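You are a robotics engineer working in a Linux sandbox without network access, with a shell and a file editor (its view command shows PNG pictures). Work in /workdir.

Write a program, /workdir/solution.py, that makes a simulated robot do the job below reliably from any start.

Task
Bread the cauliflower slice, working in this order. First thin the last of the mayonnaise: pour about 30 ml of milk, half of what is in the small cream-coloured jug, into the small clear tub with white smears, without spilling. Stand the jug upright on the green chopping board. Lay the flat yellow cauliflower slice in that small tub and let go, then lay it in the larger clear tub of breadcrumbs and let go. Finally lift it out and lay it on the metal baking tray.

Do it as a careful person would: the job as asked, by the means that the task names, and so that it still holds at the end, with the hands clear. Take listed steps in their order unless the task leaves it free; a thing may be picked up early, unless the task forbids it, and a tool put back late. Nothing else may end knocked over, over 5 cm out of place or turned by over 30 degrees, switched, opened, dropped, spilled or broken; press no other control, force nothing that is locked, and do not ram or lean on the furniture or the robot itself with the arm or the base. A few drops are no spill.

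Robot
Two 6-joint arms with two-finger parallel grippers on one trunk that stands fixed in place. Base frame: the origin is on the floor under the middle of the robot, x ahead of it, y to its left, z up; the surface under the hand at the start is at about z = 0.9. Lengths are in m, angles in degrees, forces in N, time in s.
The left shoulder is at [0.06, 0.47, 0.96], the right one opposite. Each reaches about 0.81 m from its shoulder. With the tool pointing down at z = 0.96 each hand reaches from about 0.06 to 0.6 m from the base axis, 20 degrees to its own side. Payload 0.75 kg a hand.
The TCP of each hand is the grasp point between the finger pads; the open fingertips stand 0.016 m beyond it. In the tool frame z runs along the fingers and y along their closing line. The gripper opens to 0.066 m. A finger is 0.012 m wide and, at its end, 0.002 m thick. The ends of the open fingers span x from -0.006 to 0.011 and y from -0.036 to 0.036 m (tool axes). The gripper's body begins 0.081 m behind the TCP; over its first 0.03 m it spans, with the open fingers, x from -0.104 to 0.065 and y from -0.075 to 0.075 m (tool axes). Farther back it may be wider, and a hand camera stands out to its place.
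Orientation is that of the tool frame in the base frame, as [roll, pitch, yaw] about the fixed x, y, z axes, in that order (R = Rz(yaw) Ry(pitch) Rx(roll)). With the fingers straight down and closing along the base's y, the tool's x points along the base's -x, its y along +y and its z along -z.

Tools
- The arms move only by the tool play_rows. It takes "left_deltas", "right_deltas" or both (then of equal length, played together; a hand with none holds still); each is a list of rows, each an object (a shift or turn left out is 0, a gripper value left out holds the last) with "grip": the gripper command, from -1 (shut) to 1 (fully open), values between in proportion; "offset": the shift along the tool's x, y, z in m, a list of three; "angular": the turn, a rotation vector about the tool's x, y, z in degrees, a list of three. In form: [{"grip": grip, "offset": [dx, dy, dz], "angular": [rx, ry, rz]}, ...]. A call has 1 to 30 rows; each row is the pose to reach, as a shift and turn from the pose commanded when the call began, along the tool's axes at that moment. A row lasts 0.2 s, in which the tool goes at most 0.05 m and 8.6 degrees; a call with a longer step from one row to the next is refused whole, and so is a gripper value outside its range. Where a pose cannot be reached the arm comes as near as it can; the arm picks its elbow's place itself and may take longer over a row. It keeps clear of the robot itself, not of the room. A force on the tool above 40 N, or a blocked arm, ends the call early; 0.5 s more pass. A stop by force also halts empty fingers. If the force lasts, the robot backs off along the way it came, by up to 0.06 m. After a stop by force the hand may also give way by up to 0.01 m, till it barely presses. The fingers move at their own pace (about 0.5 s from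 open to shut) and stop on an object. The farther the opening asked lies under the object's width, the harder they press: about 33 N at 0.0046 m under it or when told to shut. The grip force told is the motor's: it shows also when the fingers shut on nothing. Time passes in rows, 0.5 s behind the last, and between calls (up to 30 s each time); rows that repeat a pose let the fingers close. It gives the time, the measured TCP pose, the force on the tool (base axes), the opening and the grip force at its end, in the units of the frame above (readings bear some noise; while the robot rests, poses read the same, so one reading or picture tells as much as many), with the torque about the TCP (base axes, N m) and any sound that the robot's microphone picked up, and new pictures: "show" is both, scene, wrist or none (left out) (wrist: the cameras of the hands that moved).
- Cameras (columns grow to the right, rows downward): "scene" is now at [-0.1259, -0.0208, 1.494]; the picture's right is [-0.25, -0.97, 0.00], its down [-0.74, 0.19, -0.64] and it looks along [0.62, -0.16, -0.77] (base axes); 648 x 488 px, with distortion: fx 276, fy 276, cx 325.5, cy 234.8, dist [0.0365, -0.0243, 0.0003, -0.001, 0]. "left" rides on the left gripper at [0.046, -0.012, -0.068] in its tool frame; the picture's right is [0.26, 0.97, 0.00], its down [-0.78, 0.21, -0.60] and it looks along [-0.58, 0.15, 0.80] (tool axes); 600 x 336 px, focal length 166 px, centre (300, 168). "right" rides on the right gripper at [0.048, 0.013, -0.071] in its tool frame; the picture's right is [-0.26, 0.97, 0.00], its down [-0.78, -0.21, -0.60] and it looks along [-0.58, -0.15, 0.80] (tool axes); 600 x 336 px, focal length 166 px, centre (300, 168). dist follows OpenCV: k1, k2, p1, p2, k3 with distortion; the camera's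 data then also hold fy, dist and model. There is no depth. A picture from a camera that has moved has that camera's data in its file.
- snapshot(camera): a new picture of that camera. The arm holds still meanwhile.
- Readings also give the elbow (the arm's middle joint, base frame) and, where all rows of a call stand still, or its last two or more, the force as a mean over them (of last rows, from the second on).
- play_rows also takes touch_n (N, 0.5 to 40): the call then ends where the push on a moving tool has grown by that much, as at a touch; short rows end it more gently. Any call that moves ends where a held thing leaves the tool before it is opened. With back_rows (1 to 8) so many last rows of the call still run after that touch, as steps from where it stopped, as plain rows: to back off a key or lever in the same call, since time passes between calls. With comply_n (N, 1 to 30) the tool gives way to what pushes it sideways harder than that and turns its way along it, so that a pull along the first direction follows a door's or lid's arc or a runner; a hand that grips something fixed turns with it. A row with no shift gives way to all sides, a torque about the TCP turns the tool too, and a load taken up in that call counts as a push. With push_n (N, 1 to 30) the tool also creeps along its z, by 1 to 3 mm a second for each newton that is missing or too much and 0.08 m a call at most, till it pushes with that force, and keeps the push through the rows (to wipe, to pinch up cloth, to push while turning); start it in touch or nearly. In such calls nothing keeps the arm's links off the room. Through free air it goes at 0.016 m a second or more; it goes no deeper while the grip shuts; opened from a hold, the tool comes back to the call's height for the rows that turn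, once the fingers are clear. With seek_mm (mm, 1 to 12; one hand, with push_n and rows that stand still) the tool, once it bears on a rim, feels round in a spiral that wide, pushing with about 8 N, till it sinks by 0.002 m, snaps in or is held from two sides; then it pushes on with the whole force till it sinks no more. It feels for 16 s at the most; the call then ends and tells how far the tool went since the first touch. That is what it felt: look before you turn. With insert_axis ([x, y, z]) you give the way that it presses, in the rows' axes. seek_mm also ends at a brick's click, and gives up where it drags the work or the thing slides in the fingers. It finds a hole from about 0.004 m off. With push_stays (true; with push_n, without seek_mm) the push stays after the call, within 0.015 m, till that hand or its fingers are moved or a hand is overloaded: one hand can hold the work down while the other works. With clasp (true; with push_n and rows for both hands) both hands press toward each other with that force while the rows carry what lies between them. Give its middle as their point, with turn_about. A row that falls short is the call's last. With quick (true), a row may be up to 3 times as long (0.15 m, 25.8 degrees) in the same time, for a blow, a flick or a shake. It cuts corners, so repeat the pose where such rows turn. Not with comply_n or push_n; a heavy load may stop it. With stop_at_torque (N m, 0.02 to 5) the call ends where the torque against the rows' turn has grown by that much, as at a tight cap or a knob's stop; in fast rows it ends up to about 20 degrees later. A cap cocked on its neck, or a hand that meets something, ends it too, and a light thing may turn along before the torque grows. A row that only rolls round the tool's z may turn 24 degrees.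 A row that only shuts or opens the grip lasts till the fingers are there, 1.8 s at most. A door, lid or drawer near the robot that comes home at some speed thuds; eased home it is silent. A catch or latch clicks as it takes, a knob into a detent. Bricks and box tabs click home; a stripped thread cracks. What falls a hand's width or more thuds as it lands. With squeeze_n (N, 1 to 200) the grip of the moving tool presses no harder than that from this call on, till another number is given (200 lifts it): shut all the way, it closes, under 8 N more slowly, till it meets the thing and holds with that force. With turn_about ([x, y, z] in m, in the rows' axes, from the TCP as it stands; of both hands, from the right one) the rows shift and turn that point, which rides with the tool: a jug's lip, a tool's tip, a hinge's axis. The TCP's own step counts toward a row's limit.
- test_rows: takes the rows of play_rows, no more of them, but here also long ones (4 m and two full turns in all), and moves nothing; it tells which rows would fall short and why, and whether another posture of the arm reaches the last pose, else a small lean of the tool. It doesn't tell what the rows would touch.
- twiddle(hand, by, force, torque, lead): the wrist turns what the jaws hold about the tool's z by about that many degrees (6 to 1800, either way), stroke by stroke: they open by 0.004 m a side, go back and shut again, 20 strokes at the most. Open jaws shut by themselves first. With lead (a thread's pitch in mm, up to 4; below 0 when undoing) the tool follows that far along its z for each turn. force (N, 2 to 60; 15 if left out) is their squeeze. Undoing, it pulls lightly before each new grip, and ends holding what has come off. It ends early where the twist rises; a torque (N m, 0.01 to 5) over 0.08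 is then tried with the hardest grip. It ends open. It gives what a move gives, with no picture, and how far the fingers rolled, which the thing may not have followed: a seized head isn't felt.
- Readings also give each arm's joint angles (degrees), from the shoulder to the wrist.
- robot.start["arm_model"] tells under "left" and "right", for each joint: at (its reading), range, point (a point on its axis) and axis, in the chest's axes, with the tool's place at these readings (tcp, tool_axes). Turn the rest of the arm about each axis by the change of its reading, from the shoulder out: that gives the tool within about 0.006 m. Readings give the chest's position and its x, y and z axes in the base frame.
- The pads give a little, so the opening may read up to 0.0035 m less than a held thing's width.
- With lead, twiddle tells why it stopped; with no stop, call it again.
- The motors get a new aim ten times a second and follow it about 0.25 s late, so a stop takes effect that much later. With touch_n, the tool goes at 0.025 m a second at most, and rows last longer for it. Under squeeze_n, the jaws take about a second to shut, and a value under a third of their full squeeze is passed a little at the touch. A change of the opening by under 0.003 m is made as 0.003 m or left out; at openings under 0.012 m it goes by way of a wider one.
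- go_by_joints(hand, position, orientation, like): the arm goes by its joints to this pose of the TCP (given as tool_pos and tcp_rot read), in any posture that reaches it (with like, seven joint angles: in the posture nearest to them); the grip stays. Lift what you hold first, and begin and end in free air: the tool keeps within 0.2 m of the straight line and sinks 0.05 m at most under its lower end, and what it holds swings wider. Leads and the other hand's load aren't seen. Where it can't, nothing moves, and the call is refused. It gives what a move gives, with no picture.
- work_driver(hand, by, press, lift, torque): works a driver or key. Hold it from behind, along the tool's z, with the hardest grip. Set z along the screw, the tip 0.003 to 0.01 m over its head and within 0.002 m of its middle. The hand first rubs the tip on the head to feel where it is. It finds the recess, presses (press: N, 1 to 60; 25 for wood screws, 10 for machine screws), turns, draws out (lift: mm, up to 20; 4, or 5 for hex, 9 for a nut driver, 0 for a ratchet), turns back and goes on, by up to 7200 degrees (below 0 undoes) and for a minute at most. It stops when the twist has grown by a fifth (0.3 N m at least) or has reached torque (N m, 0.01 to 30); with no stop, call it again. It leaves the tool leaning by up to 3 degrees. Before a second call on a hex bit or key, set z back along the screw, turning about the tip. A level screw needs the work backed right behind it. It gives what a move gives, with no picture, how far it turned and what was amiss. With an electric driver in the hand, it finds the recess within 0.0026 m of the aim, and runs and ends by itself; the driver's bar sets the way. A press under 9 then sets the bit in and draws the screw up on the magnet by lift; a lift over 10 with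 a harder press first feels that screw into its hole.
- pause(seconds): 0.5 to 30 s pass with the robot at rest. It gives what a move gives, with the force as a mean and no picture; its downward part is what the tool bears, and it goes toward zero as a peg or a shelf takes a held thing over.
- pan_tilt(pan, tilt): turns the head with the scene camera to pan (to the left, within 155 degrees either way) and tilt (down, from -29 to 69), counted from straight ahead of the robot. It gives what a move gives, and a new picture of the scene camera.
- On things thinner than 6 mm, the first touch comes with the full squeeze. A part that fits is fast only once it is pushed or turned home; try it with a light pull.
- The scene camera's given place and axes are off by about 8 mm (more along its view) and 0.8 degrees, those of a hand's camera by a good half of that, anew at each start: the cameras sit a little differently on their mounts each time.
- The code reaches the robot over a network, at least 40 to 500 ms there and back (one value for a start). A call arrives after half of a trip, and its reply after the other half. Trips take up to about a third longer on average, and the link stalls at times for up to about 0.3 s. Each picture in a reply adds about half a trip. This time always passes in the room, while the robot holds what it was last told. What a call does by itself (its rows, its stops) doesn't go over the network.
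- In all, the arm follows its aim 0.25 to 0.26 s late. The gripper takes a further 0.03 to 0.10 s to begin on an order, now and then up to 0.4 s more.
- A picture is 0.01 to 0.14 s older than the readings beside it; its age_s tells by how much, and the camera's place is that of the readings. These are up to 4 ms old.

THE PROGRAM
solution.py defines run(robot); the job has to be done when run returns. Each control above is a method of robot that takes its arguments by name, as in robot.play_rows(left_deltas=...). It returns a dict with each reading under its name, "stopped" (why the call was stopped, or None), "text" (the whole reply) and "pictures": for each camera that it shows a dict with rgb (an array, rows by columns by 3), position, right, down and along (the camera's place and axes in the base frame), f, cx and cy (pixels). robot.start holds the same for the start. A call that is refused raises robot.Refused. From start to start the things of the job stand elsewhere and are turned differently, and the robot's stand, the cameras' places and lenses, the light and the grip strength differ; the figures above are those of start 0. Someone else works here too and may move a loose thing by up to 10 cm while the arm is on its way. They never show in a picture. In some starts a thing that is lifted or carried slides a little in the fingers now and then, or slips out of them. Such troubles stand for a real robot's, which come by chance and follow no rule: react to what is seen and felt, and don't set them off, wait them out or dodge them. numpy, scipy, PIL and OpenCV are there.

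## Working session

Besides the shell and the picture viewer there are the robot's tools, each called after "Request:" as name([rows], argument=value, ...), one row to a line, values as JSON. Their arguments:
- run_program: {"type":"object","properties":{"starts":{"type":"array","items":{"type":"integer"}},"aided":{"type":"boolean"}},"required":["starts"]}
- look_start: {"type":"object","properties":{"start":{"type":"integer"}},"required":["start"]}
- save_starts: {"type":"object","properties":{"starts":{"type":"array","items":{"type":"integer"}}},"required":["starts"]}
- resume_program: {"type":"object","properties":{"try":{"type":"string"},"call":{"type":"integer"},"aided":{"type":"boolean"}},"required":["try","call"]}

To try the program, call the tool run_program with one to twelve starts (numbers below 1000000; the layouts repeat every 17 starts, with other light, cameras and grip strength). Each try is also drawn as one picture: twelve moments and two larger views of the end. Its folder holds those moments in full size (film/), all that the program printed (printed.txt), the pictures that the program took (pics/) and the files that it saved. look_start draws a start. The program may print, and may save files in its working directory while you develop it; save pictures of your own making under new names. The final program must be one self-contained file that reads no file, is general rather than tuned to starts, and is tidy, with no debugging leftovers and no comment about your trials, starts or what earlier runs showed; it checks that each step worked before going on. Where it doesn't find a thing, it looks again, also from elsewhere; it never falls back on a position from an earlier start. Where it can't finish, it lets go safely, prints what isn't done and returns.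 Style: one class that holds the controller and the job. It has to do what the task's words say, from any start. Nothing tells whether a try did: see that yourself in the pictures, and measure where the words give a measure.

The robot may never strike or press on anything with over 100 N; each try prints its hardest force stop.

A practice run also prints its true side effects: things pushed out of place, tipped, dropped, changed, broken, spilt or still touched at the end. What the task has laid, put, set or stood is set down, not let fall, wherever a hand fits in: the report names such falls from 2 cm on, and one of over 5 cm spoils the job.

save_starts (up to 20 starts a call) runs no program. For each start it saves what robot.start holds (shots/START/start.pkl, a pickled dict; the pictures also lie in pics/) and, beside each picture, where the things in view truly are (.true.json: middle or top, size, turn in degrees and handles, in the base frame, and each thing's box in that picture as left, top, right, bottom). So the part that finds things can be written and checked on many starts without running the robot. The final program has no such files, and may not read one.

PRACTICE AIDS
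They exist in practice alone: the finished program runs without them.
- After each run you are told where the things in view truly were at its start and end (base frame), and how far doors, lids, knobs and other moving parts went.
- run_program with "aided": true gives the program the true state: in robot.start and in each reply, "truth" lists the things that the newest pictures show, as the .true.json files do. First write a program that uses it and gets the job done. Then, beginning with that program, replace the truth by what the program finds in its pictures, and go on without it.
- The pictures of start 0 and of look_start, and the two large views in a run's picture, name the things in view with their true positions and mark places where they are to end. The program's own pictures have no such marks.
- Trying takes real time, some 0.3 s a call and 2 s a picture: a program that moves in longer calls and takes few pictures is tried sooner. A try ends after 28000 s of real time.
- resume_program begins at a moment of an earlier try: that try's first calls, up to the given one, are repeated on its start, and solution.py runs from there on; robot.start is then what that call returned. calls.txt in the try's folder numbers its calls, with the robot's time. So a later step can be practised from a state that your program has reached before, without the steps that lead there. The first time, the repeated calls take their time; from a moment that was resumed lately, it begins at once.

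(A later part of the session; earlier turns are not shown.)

```bash
cd /workdir; ls runs | tr '\n' ' '; echo; grep -vE "  it|calib|settled" runs/021_start50/log.txt | cut -c1-170 | head -40; cat x11.py; for s in 43 47 48 52 54; do echo == $s; grep -E "STOP|MISHAP|milk jug|lift|grip" runs/024_start$s/log.txt | cut -c1-150 | head -50; done
```

```text
002_start0 003_start17 004_start1 005_start0 006_start0 007_start0 008_start2 009_start0 010_start0 011_start0 012_start0 013_start0 014_start0 015_start0 016_start20 016_start21 016_start22 016_start23 016_start24 016_start25 016_start26 016_start27 016_start28 016_start29 016_start30 016_start31 017_start32 017_start33 017_start34 017_start35 017_start36 017_start37 018_start38 019_start40 019_start42 019_start44 019_start47 019_start49 019_start54 020_start47 021_start39 021_start41 021_start43 021_start44 021_start45 021_start46 021_start48 021_start50 021_start51 021_start52 021_start53 021_start59 022_start43 022_start44 022_start47 022_start48 022_start50 022_start59 023_start43 024_start41 024_start43 024_start47 024_start48 024_start52 024_start54 025_start41 025_start43 025_start47 025_start48 025_start52 025_start59 
0.0 ==== STEP 0
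   calls 0
      TRUE milk jug [0.518, -0.09, 0.95] 0.0 0 [0.9, 1.0]
      TRUE mayonnaise tub [0.376, -0.236, 0.92] -10.0 0 [0.9, 0.94]
      TRUE narrow cauliflower slice [0.388, -0.055, 0.908] -74.0 0 [0.9, 0.916]
      TRUE crumb tub [0.354, -0.568, 0.926] -91.0 0 [0.9, 0.952]
      TRUE baking tray [0.67, -0.3, 0.909] -90.0 0 [0.9, 0.918]
4.6 see tray [ 0.67  -0.289 90.433] 0.77
      TRUE chopping board [0.403, 0.25, 0.903] 99.0 0 [0.9, 0.907]
19.4 ==== STEP 1
   calls 9
27.0 see jug [  0.501  -0.091 184.12 ] 0.88
36.0 see jug [ 0.499 -0.091 -0.33 ] 0.84
46.9 jug [ 0.4986 -0.0904  0.3988  0.0011] 0.74
48.6 jug [ 0.4989 -0.0905  1.7776  0.0006] 0.7
      TRUE milk jug [0.521, -0.09, 0.95] 1.0 1 [0.9, 1.001]
60.5 grip 0.0165
      TRUE milk jug [0.523, -0.09, 0.959] -3.0 14 [0.894, 1.024]
      TRUE milk jug [0.554, -0.079, 0.978] -25.0 66 [0.899, 1.058]
      TRUE milk jug [0.547, -0.076, 0.982] -30.0 60 [0.899, 1.064]
63.7 held [ 0.9 -1.9  1. ] [  2.9 -11.8  -7.2] 0.48
63.7 held [-1.6 -1.9  0.7] [  4.7 -12.4  -8.6] 0.51
63.7 held [-11.4  30.4  -9.5] [-6.5 -9.5 11.4] 0.49
63.7 MISHAP it is unclear how the jug lies in the fingers
      TRUE milk jug [0.548, -0.077, 1.017] -29.0 61 [0.934, 1.1]
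66.9 held [1.2 3.  2.3] [-6.1 -8.3 -7.6] 0.45
66.9 held [ 2.5 -8.8  1.2] [ -9.4 -10.8 -18.9] 0.46
66.9 held [-13.6  -8.2  15. ] [ -6.7 -19.8 -19.5] 0.54
66.9 MISHAP it is unclear how the jug lies in the fingers
66.9 held [ 2.6 -0.2  1.7] [ -9.1 -14.9 -11.7] 0.49
66.9 held [ 2.9 -9.6  1.1] [ -8.4 -17.1 -20.2] 0.49
66.9 held [ 0.9 -9.2  4.1] [ -8.4 -18.6 -19.2] 0.48
66.9 MISHAP it is unclear how the jug lies in the fingers
      TRUE milk jug [0.547, -0.077, 1.023] -29.0 61 [0.94, 1.105]
66.9 held [ 2.8 -0.3  3.6] [  4.3 -14.   -6.1] 0.48
66.9 held [ 4.8 10.8  6.5] [-12.2 -16.4  -3.1] 0.5
66.9 held [4.1 7.6 5.6] [-10.6 -15.8  -5.9] 0.49
66.9 MISHAP it is unclear how the jug lies in the fingers
66.9 held [4.4 0.5 5. ] [ -8.4 -15.7 -11. ] 0.48
66.9 held [-1.5 13.1 10.6] [-10.1 -16.5  -1.3] 0.52

def neck_grip(c, jug, skew=0, pitch=25):
    R = tool_axes(jug[2] + 180 + skew, pitch)
    return standing(jug)[0] + 0.083 * UP - R @ [0.0025, 0, 0.002], R

def truth(c, name='milk jug'):
    t=[t for t in c.robot.snapshot(camera='scene')['truth'] if t['name']==name]
    return t and (t[0]['centre'],t[0]['yaw'],t[0]['tilt'])

def run(robot):
    c=Cook(Spy(robot)); c.survey(); c.grip(OPEN); jug=c.look_at_jug(); c.grip(0.032)
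    for back, spread in ((0.11, [0.008, 0.008, 5, 0.003]), (0.075, [0.005, 0.005, 2, 0.003])):
        p, R = c.handle_grip(jug)
        c.move((p - back * R[:, 2] + 0.6 * (back - 0.075) * UP, R), step=0.012)
        jug, fit = fit_jug([c.look()], standing, jug, np.array(spread))
        c.note("jug", jug.round(4), round(fit, 2))
    p, R = c.handle_grip(jug)
    c.move((p - 0.04 * R[:, 2], R), step=0.008, within=0.0015)
    c.move((p, R), step=0.006, within=0.0015)
    c.grip(0, rows=4, squeeze_n=200); c.note("grip", c.now["right_opening"])
    c.take("jug", *standing(jug))
    Y=-105
    c.move(*[c.holding(*standing(np.r_[jug[:2],y,jug[3]+0.015])) for y in np.linspace(jug[2],Y,9)],step=0.005,angle=1.5)
    c.note('turned',c.joints().round(),truth(c)); c.look()
    jug[2]=Y
    p,R=c.holding(*standing(jug))
    c.move((p,R),step=0.004,free=False); c.holds=None
    p=c.pose()[0]
    c.grip(0.032, rows=3)
    c.move((p - 0.02 * R[:, 2], R), (p - 0.075 * R[:, 2], R), step=0.006)
    c.note('released',truth(c))
    c.bend_wrist(1); c.grip(OPEN)
    p,R=neck_grip(c,jug)
    c.swing(c.solve(p-0.11*R[:,2]+0.07*UP,R,np.array([20,10,75,60,60,-100.])))
    c.note("==== STEP", 1)
    for k in range(8):
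        for back, spread in ((0.11, [0.008, 0.008, 5, 0.003]), (0.075, [0.005, 0.005, 2, 0.003]))[k>0:]:
            p, R = neck_grip(c,jug)
            c.move((p - back * R[:, 2] + 0.6 * (back - 0.075) * UP, R), step=0.012)
            jug, fit = fit_jug([c.look()], standing, jug, np.array(spread))
            c.note("jug", jug.round(4), round(fit, 2))
        p, R = neck_grip(c,jug)
        c.move((p - 0.045 * R[:, 2], R), step=0.008, within=0.0015)
        c.move((p, R), step=0.006, within=0.0015)
        c.note('at',((c.pose()[0]-p)@R*1000).round(1),c.joints().round(),truth(c) if k==0 else '')
        if k==0: c.look()
        c.grip(0, rows=4, squeeze_n=200); c.note("grip", c.now["right_opening"],c.now["right_grip_force"])
        done=c.follow(c.trace([(p+0.075*UP,R)],None,0.008),True)
        t=truth(c)
        print('LIFT',k,done,c.now['right_opening'],t); c.note('LIFT',k,done,c.now['right_opening'],t)
        if k==0 or not done: c.look()
        if not done or c.now['right_opening']<0.05:
            c.grip(OPEN,rows=3)
            if t and t[2]>10: return
            c.move((p - 0.11 * R[:, 2] + 0.04 * UP, R), step=0.012)
            jug, fit = fit_jug([c.look()], standing, jug, np.array([0.015,0.015,15,0.003]))
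            continue
        c.move((p+0.02*UP,R),step=0.012)
        c.move((p-0.003*UP,R),step=0.005,free=False)
        c.grip(OPEN,rows=3)
== 43
      TRUE milk jug [0.518, -0.14, 0.95] 0.0 0 [0.9, 1.0]
      TRUE milk jug [0.518, -0.14, 0.951] -2.0 1 [0.899, 1.002]
73.7 grip 0.0106
      TRUE milk jug [0.514, -0.153, 0.958] -43.0 10 [0.898, 1.018]
      TRUE milk jug [0.499, -0.159, 0.956] -87.0 11 [0.896, 1.017]
      TRUE milk jug [0.49, -0.159, 0.956] -110.0 11 [0.895, 1.017]
      TRUE milk jug [0.492, -0.158, 0.955] -110.0 9 [0.896, 1.013]
      TRUE milk jug [0.491, -0.159, 0.951] -102.0 2 [0.899, 1.003]
      TRUE milk jug [0.49, -0.16, 0.95] -103.0 0 [0.9, 1.0]
126.4 grip 0.0592 23.1
      TRUE milk jug [0.491, -0.152, 0.95] -105.0 0 [0.9, 1.0]
129.5 STOP stopped in row 9 (right hand): the held thing left the tool; the commanded pose is now the measured one [-0.3, 1.3, 0.1] 0.0 [ 22.  16.  93
146.4 grip 0.0592 22.6
      TRUE milk jug [0.49, -0.152, 1.018] -105.0 0 [0.967, 1.068]
      TRUE milk jug [0.488, -0.152, 0.964] -104.0 0 [0.914, 1.014]
      TRUE milk jug [0.491, -0.151, 0.95] -105.0 0 [0.9, 1.001]
167.1 grip 0.0596 22.8
      TRUE milk jug [0.492, -0.149, 1.013] -104.0 10 [0.953, 1.073]
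      TRUE milk jug [0.49, -0.149, 0.961] -104.0 10 [0.902, 1.021]
      TRUE milk jug [0.492, -0.149, 0.951] -104.0 9 [0.892, 1.009]
      TRUE milk jug [0.494, -0.141, 0.95] -104.0 0 [0.9, 1.0]
185.9 grip 0.0584 22.3
      TRUE milk jug [0.494, -0.139, 1.017] -104.0 3 [0.964, 1.071]
      TRUE milk jug [0.493, -0.14, 0.962] -104.0 3 [0.909, 1.015]
      TRUE milk jug [0.494, -0.14, 0.95] -105.0 2 [0.898, 1.002]
      TRUE milk jug [0.494, -0.138, 0.95] -105.0 0 [0.9, 1.0]
207.9 grip 0.059 23.2
      TRUE milk jug [0.495, -0.137, 1.017] -104.0 5 [0.962, 1.072]
      TRUE milk jug [0.495, -0.137, 0.963] -104.0 5 [0.908, 1.018]
      TRUE milk jug [0.496, -0.139, 0.95] -104.0 4 [0.896, 1.005]
      TRUE milk jug [0.497, -0.135, 0.95] -104.0 0 [0.9, 1.0]
230.1 grip 0.0588 23.2
      TRUE milk jug [0.498, -0.135, 1.017] -104.0 6 [0.96, 1.073]
      TRUE milk jug [0.497, -0.135, 0.962] -104.0 6 [0.906, 1.018]
      TRUE milk jug [0.497, -0.135, 0.95] -104.0 5 [0.895, 1.006]
      TRUE milk jug [0.499, -0.13, 0.95] -104.0 0 [0.9, 1.0]
249.1 grip 0.0592 23.5
      TRUE milk jug [0.5, -0.127, 1.014] -104.0 13 [0.953, 1.076]
      TRUE milk jug [0.499, -0.128, 0.959] -104.0 12 [0.898, 1.02]
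      TRUE milk jug [0.499, -0.127, 0.951] -104.0 10 [0.891, 1.01]
      TRUE milk jug [0.502, -0.118, 0.95] -103.0 0 [0.9, 1.0]
267.4 grip 0.059 22.7
      TRUE milk jug [0.503, -0.116, 1.016] -103.0 7 [0.959, 1.073]
      TRUE milk jug [0.502, -0.117, 0.962] -103.0 7 [0.905, 1.019]
      TRUE milk jug [0.503, -0.116, 0.95] -104.0 5 [0.895, 1.006]
      TRUE milk jug [0.504, -0.112, 0.95] -104.0 0 [0.9, 1.0]
== 47
      TRUE milk jug [0.518, -0.04, 0.95] 0.0 0 [0.9, 1.0]
      TRUE milk jug [0.518, -0.04, 0.952] -3.0 3 [0.899, 1.005]
64.9 grip 0.0106
== 48
      TRUE milk jug [0.518, -0.04, 0.95] 0.0 0 [0.9, 1.0]
      TRUE milk jug [0.519, -0.039, 0.951] 1.0 1 [0.9, 1.002]
62.2 grip 0.0134
      TRUE milk jug [0.514, -0.051, 0.956] -40.0 10 [0.895, 1.017]
      TRUE milk jug [0.5, -0.06, 0.957] -85.0 11 [0.895, 1.018]
      TRUE milk jug [0.491, -0.058, 0.957] -108.0 11 [0.895, 1.019]
      TRUE milk jug [0.492, -0.059, 0.955] -108.0 9 [0.896, 1.015]
      TRUE milk jug [0.491, -0.061, 0.954] -105.0 6 [0.897, 1.01]
      TRUE milk jug [0.487, -0.063, 0.95] -106.0 0 [0.9, 1.0]
112.6 grip 0.0594 20.6
      TRUE milk jug [0.488, -0.062, 1.018] -107.0 1 [0.967, 1.069]
      TRUE milk jug [0.486, -0.063, 0.965] -106.0 1 [0.915, 1.016]
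      TRUE milk jug [0.486, -0.062, 0.95] -106.0 1 [0.9, 1.001]
      TRUE milk jug [0.486, -0.062, 0.95] -106.0 0 [0.9, 1.0]
129.9 grip 0.0581 20.9
      TRUE milk jug [0.484, -0.064, 1.017] -110.0 2 [0.965, 1.069]
      TRUE milk jug [0.482, -0.065, 0.963] -109.0 1 [0.912, 1.015]
      TRUE milk jug [0.483, -0.065, 0.95] -110.0 1 [0.899, 1.002]
      TRUE milk jug [0.482, -0.064, 0.95] -110.0 0 [0.9, 1.0]
146.3 grip 0.0587 20.7
      TRUE milk jug [0.483, -0.063, 1.019] -110.0 0 [0.969, 1.07]
      TRUE milk jug [0.48, -0.065, 0.963] -110.0 1 [0.911, 1.014]
      TRUE milk jug [0.481, -0.063, 0.95] -110.0 0 [0.9, 1.0]
162.9 grip 0.0583 21.1
      TRUE milk jug [0.483, -0.063, 1.019] -110.0 0 [0.968, 1.069]
      TRUE milk jug [0.48, -0.065, 0.962] -110.0 1 [0.911, 1.013]
      TRUE milk jug [0.48, -0.064, 0.95] -110.0 0 [0.9, 1.0]
180.2 grip 0.0581 21.2
      TRUE milk jug [0.481, -0.065, 1.021] -110.0 0 [0.97, 1.071]
      TRUE milk jug [0.48, -0.066, 0.963] -110.0 1 [0.912, 1.014]
      TRUE milk jug [0.48, -0.066, 0.95] -110.0 0 [0.9, 1.0]
197.7 grip 0.0592 20.6
      TRUE milk jug [0.481, -0.066, 1.02] -110.0 1 [0.969, 1.071]
      TRUE milk jug [0.477, -0.068, 0.963] -110.0 1 [0.912, 1.015]
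      TRUE milk jug [0.479, -0.067, 0.95] -110.0 0 [0.9, 1.001]
214.2 grip 0.0585 21.2
      TRUE milk jug [0.479, -0.067, 0.996] -109.0 3 [0.942, 1.049]
      TRUE milk jug [0.478, -0.068, 0.95] -108.0 2 [0.898, 1.003]
      TRUE milk jug [0.478, -0.066, 0.95] -108.0 0 [0.9, 1.0]
      TRUE milk jug [0.477, -0.067, 0.951] -108.0 1 [0.9, 1.001]
233.7 grip 0.0583 21.4
      TRUE milk jug [0.478, -0.068, 1.017] -108.0 2 [0.966, 1.069]
      TRUE milk jug [0.476, -0.069, 0.96] -108.0 2 [0.908, 1.012]
      TRUE milk jug [0.476, -0.068, 0.951] -108.0 1 [0.9, 1.001]
      TRUE milk jug [0.476, -0.068, 0.95] -108.0 0 [0.9, 1.0]
== 52
      TRUE milk jug [0.518, -0.09, 0.95] 0.0 0 [0.9, 1.0]
65.5 grip 0.0113
      TRUE milk jug [0.512, -0.105, 0.956] -39.0 11 [0.895, 1.016]
      TRUE milk jug [0.495, -0.109, 0.956] -83.0 12 [0.895, 1.017]
      TRUE milk jug [0.488, -0.108, 0.956] -106.0 12 [0.894, 1.018]
      TRUE milk jug [0.489, -0.107, 0.955] -107.0 11 [0.895, 1.015]
      TRUE milk jug [0.488, -0.107, 0.954] -97.0 5 [0.897, 1.01]
      TRUE milk jug [0.485, -0.11, 0.95] -98.0 0 [0.9, 1.0]
114.4 grip 0.0598 33.0
      TRUE milk jug [0.486, -0.111, 1.016] -99.0 1 [0.965, 1.068]
      TRUE milk jug [0.485, -0.112, 0.965] -98.0 1 [0.914, 1.017]
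      TRUE milk jug [0.485, -0.111, 0.95] -99.0 1 [0.9, 1.001]
      TRUE milk jug [0.484, -0.111, 0.95] -99.0 0 [0.9, 1.0]
133.3 grip 0.0589 33.1
      TRUE milk jug [0.485, -0.111, 1.02] -99.0 0 [0.969, 1.07]
      TRUE milk jug [0.483, -0.112, 0.964] -99.0 1 [0.913, 1.015]
      TRUE milk jug [0.484, -0.111, 0.95] -99.0 0 [0.9, 1.0]
150.3 grip 0.0584 33.2
      TRUE milk jug [0.484, -0.113, 1.016] -100.0 1 [0.965, 1.067]
      TRUE milk jug [0.483, -0.113, 0.962] -99.0 1 [0.911, 1.013]
      TRUE milk jug [0.482, -0.113, 0.95] -99.0 0 [0.9, 1.001]
171.5 grip 0.0591 32.8
      TRUE milk jug [0.482, -0.113, 1.02] -99.0 0 [0.969, 1.07]
      TRUE milk jug [0.48, -0.114, 0.965] -99.0 0 [0.915, 1.016]
      TRUE milk jug [0.48, -0.113, 0.95] -99.0 0 [0.9, 1.0]
      TRUE milk jug [0.481, -0.113, 0.95] -100.0 1 [0.9, 1.001]
188.4 grip 0.0589 32.8
      TRUE milk jug [0.481, -0.115, 1.017] -100.0 1 [0.965, 1.069]
      TRUE milk jug [0.479, -0.116, 0.963] -99.0 1 [0.911, 1.014]
      TRUE milk jug [0.48, -0.116, 0.95] -99.0 1 [0.899, 1.001]
      TRUE milk jug [0.48, -0.115, 0.95] -100.0 0 [0.9, 1.0]
207.0 grip 0.0591 32.6
      TRUE milk jug [0.481, -0.117, 1.018] -100.0 2 [0.967, 1.07]
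      TRUE milk jug [0.481, -0.117, 1.018] -100.0 1 [0.967, 1.07]
      TRUE milk jug [0.479, -0.117, 0.964] -100.0 1 [0.912, 1.015]
      TRUE milk jug [0.478, -0.117, 0.95] -100.0 1 [0.899, 1.001]
      TRUE milk jug [0.478, -0.116, 0.95] -100.0 0 [0.9, 1.0]
224.0 grip 0.0582 33.7
      TRUE milk jug [0.484, -0.11, 0.95] -99.0 0 [0.9, 1.0]
227.2 STOP stopped in row 10 (right hand): the held thing left the tool; the commanded pose is now the measured one [-1.2, -0.4, 1.2] 0.0 [ 27.  19.  
243.2 grip 0.0591 32.6
      TRUE milk jug [0.485, -0.114, 1.015] -97.0 5 [0.96, 1.07]
      TRUE milk jug [0.483, -0.113, 0.961] -96.0 4 [0.907, 1.015]
      TRUE milk jug [0.482, -0.113, 0.95] -96.0 3 [0.897, 1.003]
      TRUE milk jug [0.483, -0.111, 0.95] -96.0 0 [0.9, 1.0]
== 54
      TRUE milk jug [0.518, -0.04, 0.95] 0.0 0 [0.9, 1.0]
      TRUE milk jug [0.519, -0.039, 0.951] 0.0 1 [0.9, 1.002]
65.6 grip 0.0115
      TRUE milk jug [0.515, -0.053, 0.956] -39.0 6 [0.9, 1.013]
      TRUE milk jug [0.501, -0.057, 0.958] -83.0 6 [0.901, 1.014]
      TRUE milk jug [0.494, -0.057, 0.957] -107.0 6 [0.9, 1.014]
      TRUE milk jug [0.493, -0.057, 0.953] -108.0 4 [0.898, 1.007]
      TRUE milk jug [0.496, -0.059, 0.951] -101.0 1 [0.899, 1.002]
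      TRUE milk jug [0.494, -0.059, 0.95] -103.0 0 [0.9, 1.0]
119.2 grip 0.059 22.9
      TRUE milk jug [0.494, -0.059, 1.02] -103.0 0 [0.97, 1.07]
      TRUE milk jug [0.493, -0.061, 0.965] -103.0 1 [0.914, 1.016]
      TRUE milk jug [0.494, -0.06, 0.95] -103.0 0 [0.9, 1.0]
137.3 grip 0.0583 23.0
      TRUE milk jug [0.493, -0.06, 1.019] -103.0 0 [0.969, 1.069]
      TRUE milk jug [0.492, -0.061, 0.963] -103.0 1 [0.912, 1.014]
      TRUE milk jug [0.493, -0.06, 0.95] -103.0 0 [0.9, 1.0]
      TRUE milk jug [0.493, -0.06, 0.95] -103.0 1 [0.9, 1.001]
157.9 grip 0.0588 23.3
      TRUE milk jug [0.493, -0.061, 1.021] -103.0 1 [0.97, 1.072]
      TRUE milk jug [0.491, -0.062, 0.964] -103.0 1 [0.913, 1.015]
      TRUE milk jug [0.492, -0.061, 0.95] -103.0 1 [0.9, 1.001]
      TRUE milk jug [0.492, -0.061, 0.95] -103.0 0 [0.9, 1.0]
178.8 grip 0.0583 22.9
      TRUE milk jug [0.491, -0.061, 1.018] -103.0 0 [0.968, 1.069]
      TRUE milk jug [0.491, -0.061, 0.963] -103.0 0 [0.913, 1.014]
      TRUE milk jug [0.492, -0.06, 0.95] -103.0 0 [0.9, 1.0]
198.8 grip 0.0581 23.0
      TRUE milk jug [0.493, -0.062, 1.02] -104.0 1 [0.969, 1.07]
      TRUE milk jug [0.491, -0.063, 0.962] -103.0 1 [0.91, 1.013]
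      TRUE milk jug [0.493, -0.062, 0.95] -104.0 0 [0.9, 1.0]
218.7 grip 0.0583 22.8
      TRUE milk jug [0.494, -0.062, 1.02] -104.0 1 [0.969, 1.071]
      TRUE milk jug [0.491, -0.064, 0.96] -104.0 1 [0.909, 1.012]
      TRUE milk jug [0.493, -0.063, 0.95] -104.0 0 [0.9, 1.001]
239.3 grip 0.0583 23.1
      TRUE milk jug [0.494, -0.063, 1.019] -104.0 1 [0.968, 1.07]
      TRUE milk jug [0.492, -0.064, 0.965] -104.0 1 [0.914, 1.016]
      TRUE milk jug [0.493, -0.063, 0.95] -104.0 0 [0.9, 1.0]
258.1 grip 0.0583 23.3
      TRUE milk jug [0.494, -0.065, 1.019] -105.0 0 [0.969, 1.07]
      TRUE milk jug [0.494, -0.066, 0.965] -105.0 0 [0.915, 1.016]
      TRUE milk jug [0.495, -0.064, 0.95] -105.0 0 [0.9, 1.0]
```

```bash
cd /workdir && sed -n 1,75p p2_v2.py; ls runs/022* runs/023* | head -40
```

```text
    # ------------------------------------------------------------ the jug

    def handle_grip(self, jug):
        """Tool pose with one finger through the handle's loop, as square to it as the arm allows."""
        p, R = standing(jug)
        roll = turn([0, np.radians(-12), 0])
        for aslant in range(0, 36, 5):
            frame = R @ roll @ tool_axes(92 - aslant, 25)
            bar = p + R @ ([0.047, 0, 0.0575] + roll @ [0.022, 0, 0]) + 0.003 * frame[:, 2]
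            q = self.solve(bar + 0.02 * UP, frame, SIDEWAYS)
            if q is not None and q[2] > 32:
                return bar, frame
        raise RuntimeError("the jug's handle is out of the arm's reach")

    def look_at_jug(self):
        """Bring the hand beside the jug; gives its x, y, yaw and height over the counter."""
        jug = self.find("jug")
        self.bend_wrist(-1)
        self.rise()
        for aside, azimuth in ((-0.03, 80), (-0.1, 70), (-0.16, 55)):
            view = np.r_[jug[:2] + [aside, -0.13], COUNTER + 0.2]
            posture = self.solve(view, tool_axes(azimuth, 60), SIDEWAYS)
            if posture is not None:
                self.swing(posture)
                wrist = self.look(learn=True)
                seen = self.see("jug", [self.scene(), wrist], around(jug, 0.18))
                if seen is not None:
                    return np.r_[seen[:2], wrap(seen[2]), self.floor_under(seen) - COUNTER]
        raise RuntimeError("the jug is not where it was")

    def take_jug(self):
        """Measure the jug from nearer and nearer, take it by its handle and lift it."""
        self.grip(OPEN)
        jug = self.look_at_jug()
        self.grip(0.032)
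        for back, spread in ((0.11, [0.008, 0.008, 5, 0.003]), (0.075, [0.005, 0.005, 2, 0.003])):
            p, R = self.handle_grip(jug)
            self.move((p - back * R[:, 2] + 0.6 * (back - 0.075) * UP, R), step=0.012)
            jug, fit = fit_jug([self.look()], standing, jug, np.array(spread))
            self.note("jug", jug.round(4), round(fit, 2))
            if fit < 0.58:
                raise RuntimeError("the jug is not where it was")
        p, R = self.handle_grip(jug)
        self.move((p - 0.04 * R[:, 2], R), step=0.008, within=0.0015)
        self.move((p, R), step=0.006, within=0.0015)
        self.grip(0, rows=4, squeeze_n=200)
        self.note("grip", self.now["right_opening"])
        if not LEAST_OPENING["jug"] < self.now["right_opening"] < 0.018:
            raise RuntimeError("the fingers missed the jug's handle")
        self.take("jug", *standing(jug))
        self.move((p + 0.025 * UP, R), step=0.008)
        self.rise(p[2] + 0.07)

    def measure_held_jug(self, sag=0.0, spread=1.0):
        """Find how the jug lies in the fingers."""
        p, R = self.held_pose()
        bar = np.array([0.071, 0, 0.063])

        def pose_of(x):
            frame = R @ turn(np.radians(x[3:]))
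            return p + R @ (bar + x[:3]) - frame @ bar, frame

        cams = [self.look(), self.scene()]
        for wider in (1, 2, 4):
            x, fit = fit_jug(cams, pose_of, np.array([0, 0, 0, 0, -sag, 0]),
                             wider * spread * np.array([0.004, 0.004, 0.004, 5, 10, 6]), (16, 8, 4, 3))
            self.note("held", np.round(x[:3] * 1000, 1), np.round(x[3:], 1), round(fit, 2))
            if fit > 0.58:
                self.take("jug", *pose_of(x))
                return cams[1]
        raise RuntimeError("it is unclear how the jug lies in the fingers")

    def pouring(self, tub, tilt):
        """Tool pose with the jug tilted, its lip over the tub and its body just above the rim."""
runs/022_start43:
calls.txt
film
film.png
log.txt
pics
printed.txt
solution.py

runs/022_start44:
calls.txt
film
film.png
log.txt
pics
printed.txt
solution.py

runs/022_start47:
calls.txt
film
film.png
log.txt
pics
printed.txt
solution.py

runs/022_start48:
calls.txt
film
film.png
log.txt
pics
printed.txt
solution.py

runs/022_start50:
calls.txt
film
film.png
```

```bash
cd /workdir && for r in 022_start43 023_start43 021_start43; do echo == $r; grep -vE "  it|calib|settled" runs/$r/log.txt | grep -vE "TRUE (narrow|crumb|baking|chopping)" | cut -c1-190 | head -32; done; for r in runs/01[6-9]* runs/02[0-3]*; do echo -n "$r: "; grep -E " grip 0.0[01]" $r/log.txt 2>/dev/null| head -3 | tr '\n' ' '; grep -E "held \[" $r/log.txt 2>/dev/null| head -1; echo; done 2>/dev/null | grep -v '^$' | cut -c1-150
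```

```text
== 022_start43
      TRUE milk jug [0.518, -0.14, 0.95] 0.0 0 [0.9, 1.0]
      TRUE mayonnaise tub [0.424, -0.279, 0.92] 173.0 0 [0.9, 0.94]
4.9 see tray [ 0.685 -0.361 91.362] 0.79
32.4 see jug [  0.504  -0.135 182.373] 0.88
43.2 see jug [ 0.505 -0.134  0.932] 0.85
55.1 jug [ 0.5044 -0.1359  0.3878 -0.001 ] 0.73
57.6 jug [ 0.5043 -0.1358  1.9389 -0.0007] 0.69
57.6 DZ 0
65.1 grip 0.011
      TRUE milk jug [0.519, -0.141, 0.964] -3.0 5 [0.908, 1.02]
      TRUE milk jug [0.573, -0.123, 0.968] -92.0 59 [0.89, 1.045]
70.8 held [-3.   7.  -5.1] [ 0.2 -4.7 -8.1] 0.45
70.8 held [-8.3 -0.6 -9.3] [-6.3  6.4 -4.9] 0.45
70.8 held [-20.6   7.8  21.4] [-10.  -34.9  13.8] 0.49
== 023_start43
      TRUE milk jug [0.519, -0.142, 0.969] -3.0 6 [0.913, 1.025]
      TRUE mayonnaise tub [0.424, -0.279, 0.92] 173.0 0 [0.9, 0.94]
      TRUE milk jug [0.52, -0.142, 0.976] -3.0 6 [0.92, 1.033]
      TRUE milk jug [0.519, -0.142, 0.982] -2.0 6 [0.925, 1.038]
      TRUE milk jug [0.52, -0.142, 0.987] -3.0 6 [0.931, 1.043]
      TRUE milk jug [0.587, -0.118, 0.93] -42.0 96 [0.872, 0.989]
== 021_start43
0.0 ==== STEP 0
   calls 0
      TRUE milk jug [0.518, -0.14, 0.95] 0.0 0 [0.9, 1.0]
      TRUE mayonnaise tub [0.424, -0.279, 0.92] 173.0 0 [0.9, 0.94]
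4.9 see tray [ 0.686 -0.361 91.757] 0.79
22.6 ==== STEP 1
   calls 9
31.4 see jug [  0.507  -0.134 183.945] 0.88
41.7 see jug [ 0.507 -0.133  1.26 ] 0.81
53.4 jug [ 0.5046 -0.1367  0.1552 -0.0013] 0.73
55.7 jug [ 0.5052 -0.1365  1.2554  0.0004] 0.68
      TRUE milk jug [0.519, -0.14, 0.95] -2.0 1 [0.9, 1.001]
68.7 grip 0.0106
      TRUE milk jug [0.52, -0.142, 0.963] -3.0 8 [0.904, 1.021]
      TRUE milk jug [0.522, -0.142, 1.01] -3.0 9 [0.95, 1.07]
72.1 held [2.4 0.  0.8] [-5.9 -1.1 -4.3] 0.79
72.1 see small tub [  0.432  -0.275 172.606] 0.71
      TRUE milk jug [0.49, -0.3, 1.024] -16.0 3 [0.971, 1.077]
      TRUE milk jug [0.51, -0.305, 1.024] -15.0 52 [0.948, 1.1]
84.6 held [ 0.4 -0.1 -0.4] [ 1.4 -1.4 -0.5] 0.63
84.6 see small tub [  0.433  -0.275 173.113] 0.72
84.6 floor 51.5 1.291 1.28
      TRUE milk jug [0.507, -0.306, 1.023] -14.0 56 [0.947, 1.1]
      TRUE milk jug [0.506, -0.305, 1.022] -14.0 57 [0.946, 1.099]
90.1 see small tub [  0.432  -0.275 173.061] 0.7
90.1 floor 56.0 1.294 1.28
      TRUE milk jug [0.505, -0.305, 1.023] -14.0 58 [0.947, 1.099]
92.8 see small tub [  0.432  -0.275 172.894] 0.7
92.8 floor 57.3 1.294 1.29
      TRUE milk jug [0.505, -0.305, 1.021] -14.0 59 [0.945, 1.097]
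95.6 see small tub [  0.432  -0.275 173.235] 0.71
95.6 floor 58.7 1.293 1.29
runs/016_start20: 
runs/016_start21: 
runs/016_start22: 
runs/016_start23: 
runs/016_start24: 
runs/016_start25: 
runs/016_start26: 
runs/016_start27: 
runs/016_start28: 
runs/016_start29: 
runs/016_start30: 
runs/016_start31: 
runs/017_start32: 
runs/017_start33: 
runs/017_start34: 
runs/017_start35: 
runs/017_start36: 
runs/017_start37: 
runs/018_start38: 62.3 grip 0.0112 65.3 held [-0.5  1.1 -0.7] [-15.7  -6.7  -2.1] 0.77
runs/019_start40: 54.3 grip 0.0103 56.9 held [-0.4 -2.3  2.9] [-7.3 -4.  -6.3] 0.85
runs/019_start42: 54.8 grip 0.0104 67.2 held [-0.5 -1.9  4.3] [-4.4 -4.1 -3.6] 0.69
runs/019_start44: 
runs/019_start47: 49.1 grip 0.0112 51.8 held [ 0.5 -1.9  1.8] [-11.8  -6.   -3.3] 0.82
runs/019_start49: 50.2 grip 0.0107 53.2 held [-0.   1.3  3.7] [-3.9 -3.  -2.2] 0.82
runs/019_start54: 51.1 grip 0.0118 54.0 held [-1.3 -1.7  2.7] [-2.4 -4.8 -2.1] 0.85
runs/020_start47: 
runs/021_start39: 62.4 grip 0.0111 65.6 held [-0.1 -3.4  1.6] [-10.4  -6.1  -3.6] 0.82
runs/021_start41: 66.1 grip 0.0101 69.4 held [-2.  -3.5  4.9] [-3.4 -4.  -5.1] 0.85
runs/021_start43: 68.7 grip 0.0106 72.1 held [2.4 0.  0.8] [-5.9 -1.1 -4.3] 0.79
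runs/021_start44: 63.6 grip 0.0133 67.0 held [-1.   0.8  2.6] [-6.7 -9.6 -3.3] 0.85
runs/021_start45: 62.5 grip 0.0109 65.9 held [-0.9 -0.6  2.3] [-3.2 -5.  -3.2] 0.86
runs/021_start46: 62.6 grip 0.0117 66.1 held [0.  1.  2.5] [-4.4 -5.7 -3.8] 0.82
runs/021_start48: 59.6 grip 0.0134 62.7 held [-0.4  2.7  1.2] [ -8.8 -10.   -4.3] 0.76
runs/021_start50: 60.5 grip 0.0165 63.7 held [ 0.9 -1.9  1. ] [  2.9 -11.8  -7.2] 0.48
runs/021_start51: 62.0 grip 0.0108 65.2 held [ 0.3 -1.9  2.3] [-3.9 -3.5 -4.3] 0.79
runs/021_start52: 61.6 grip 0.011 64.7 held [ 0.5 -2.8  0.9] [-8.3 -4.2 -3.4] 0.84
runs/021_start53: 60.8 grip 0.0107 64.0 held [ 0.9 -1.4  1. ] [-7.1 -3.4 -4.1] 0.76
runs/021_start59: 63.3 grip 0.0109 66.6 held [ 1.  -4.3  0.6] [-5.2 -3.1 -7.8] 0.84
runs/022_start43: 65.1 grip 0.011 70.8 held [-3.   7.  -5.1] [ 0.2 -4.7 -8.1] 0.45
runs/022_start44: 61.7 grip 0.0124 95.2 grip 0.011 128.8 grip 0.0108 67.4 held [-1.  -0.5  3.6] [-6.8 -9.4 -4.8] 0.82
runs/022_start47: 64.6 grip 0.0116 98.2 grip 0.0116 132.3 grip 0.0109 69.7 held [-0.6 -3.4  0.8] [-7.6 -5.  -3.4] 0.81
runs/022_start48: 64.2 grip 0.0123 97.6 grip 0.0121 129.3 grip 0.011 69.6 held [-0.4  3.8  1.8] [-6.8 -4.6 -3.5] 0.78
runs/022_start50: 58.6 grip 0.0112 98.3 grip 0.0108 132.2 grip 0.0112 63.5 held [ 1.  -1.1  1.1] [-1.6 -2.8 -2.9] 0.81
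runs/022_start59: 62.1 grip 0.0106 67.2 held [-0.6 -3.   2.3] [-7.5 -4.2 -6.9] 0.83
runs/023_start43: 
```

View /workdir/runs/022_start43/film.png

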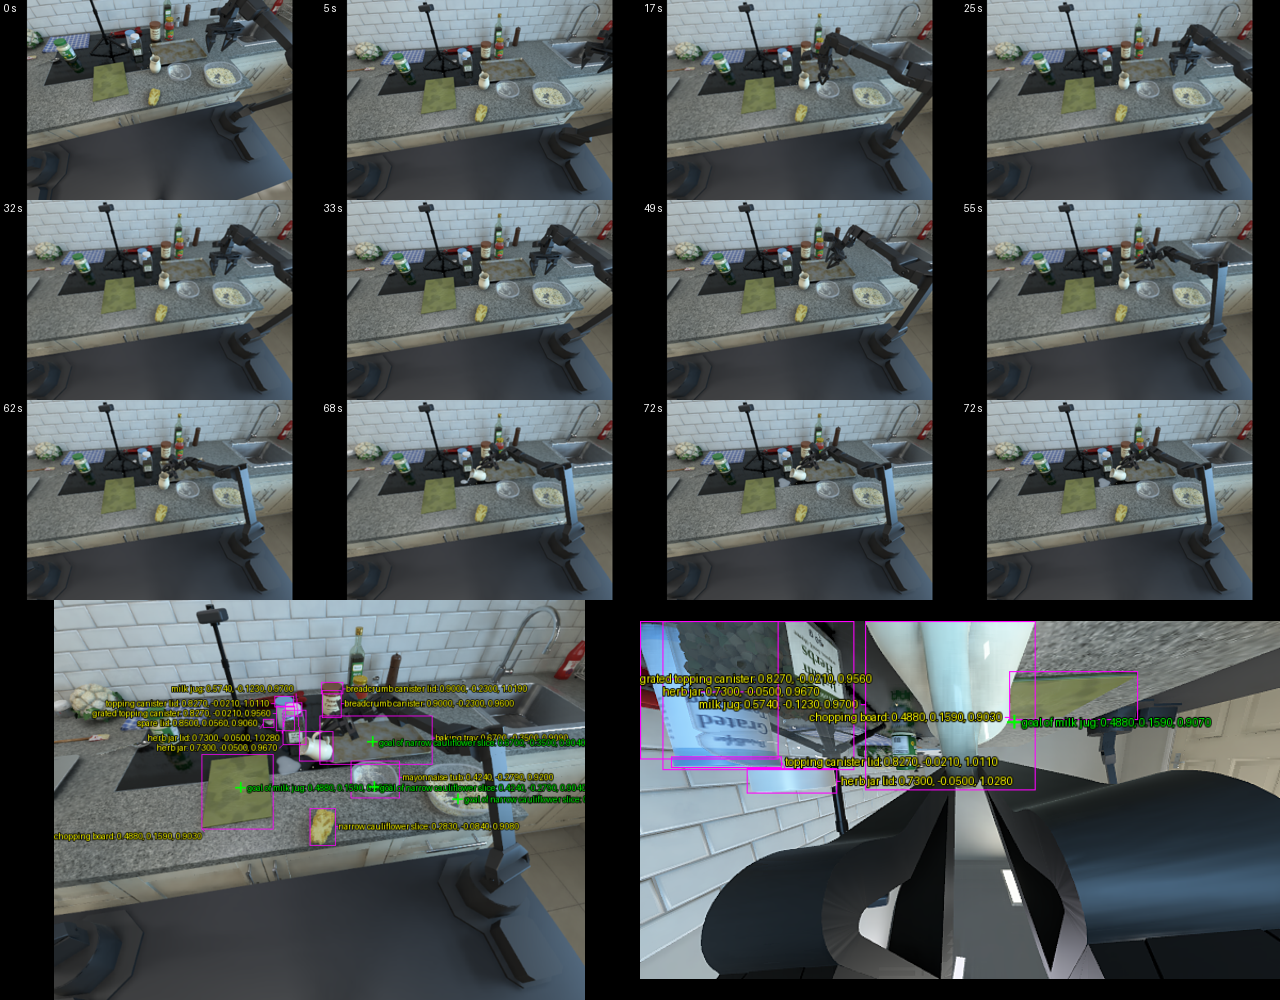

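```bash
cd /workdir && ls runs/025_start52/pics | grep -c png; ls runs/025_start52/pics | grep right.png; ls runs/025_start52/pics | grep scene.png | tr '\n' ' '; cat crop.py mont.py | head -30
```

```text
68
000_right.png
005_right.png
008_right.png
011_right.png
018_right.png
023_right.png
025_right.png
049_right.png
052_right.png
055_right.png
062_right.png
068_right.png
158_right.png
000_scene.png 003_scene.png 012_scene.png 019_scene.png 050_scene.png 063_scene.png 064_scene.png 069_scene.png 070_scene.png 073_scene.png 075_scene.png 077_scene.png 079_scene.png 081_scene.png 083_scene.png 085_scene.png 087_scene.png 089_scene.png 091_scene.png 093_scene.png 095_scene.png 097_scene.png 099_scene.png 101_scene.png 103_scene.png 105_scene.png 107_scene.png 109_scene.png 111_scene.png 113_scene.png 115_scene.png 117_scene.png 119_scene.png 121_scene.png 123_scene.png 125_scene.png 127_scene.png 129_scene.png 131_scene.png 133_scene.png 135_scene.png 137_scene.png 139_scene.png 141_scene.png 143_scene.png 145_scene.png 147_scene.png 153_scene.png 154_scene.png 155_scene.png 156_scene.png 159_scene.png 166_scene.png 167_scene.png import sys
from PIL import Image, ImageDraw
out=sys.argv[1]; cols=int(sys.argv[2]); sc=float(sys.argv[3]); box=tuple(map(int,sys.argv[4].split(','))); fs=sys.argv[5:]
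ims=[Image.open(f).convert('RGB').crop(box) for f in fs]
w=int(ims[0].width*sc); h=int(ims[0].height*sc)
W=Image.new('RGB',(w*cols,h*((len(ims)+cols-1)//cols)))
for k,(i,f) in enumerate(zip(ims,fs)):
    i=i.resize((w,h),Image.BICUBIC); ImageDraw.Draw(i).text((3,3),f.split('/')[-1],fill=(255,0,255))
    W.paste(i,((k%cols)*w,(k//cols)*h))
W.save(out)
import sys,glob
from PIL import Image, ImageDraw
out=sys.argv[1]; cols=int(sys.argv[2]); sc=float(sys.argv[3]); fs=sys.argv[4:]
ims=[Image.open(f).convert('RGB') for f in fs]
w=int(max(i.width for i in ims)*sc); h=int(max(i.height for i in ims)*sc)
W=Image.new('RGB',(w*cols,h*((len(ims)+cols-1)//cols)))
for k,(i,f) in enumerate(zip(ims,fs)):
    i=i.resize((int(i.width*sc),int(i.height*sc)),Image.BICUBIC); ImageDraw.Draw(i).text((3,3),f.split('/')[-1],fill=(255,0,255))
    W.paste(i,((k%cols)*w,(k//cols)*h))
W.save(out)
```

```bash
cd /workdir && P=runs/025_start52/pics; python crop.py v/a.png 3 2.5 270,110,450,270 $P/063_scene.png $P/073_scene.png $P/101_scene.png $P/117_scene.png $P/131_scene.png $P/147_scene.png; python mont.py v/b.png 2 1 $P/055_right.png $P/062_right.png $P/068_right.png $P/158_right.png
```

```text
(no output)
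```

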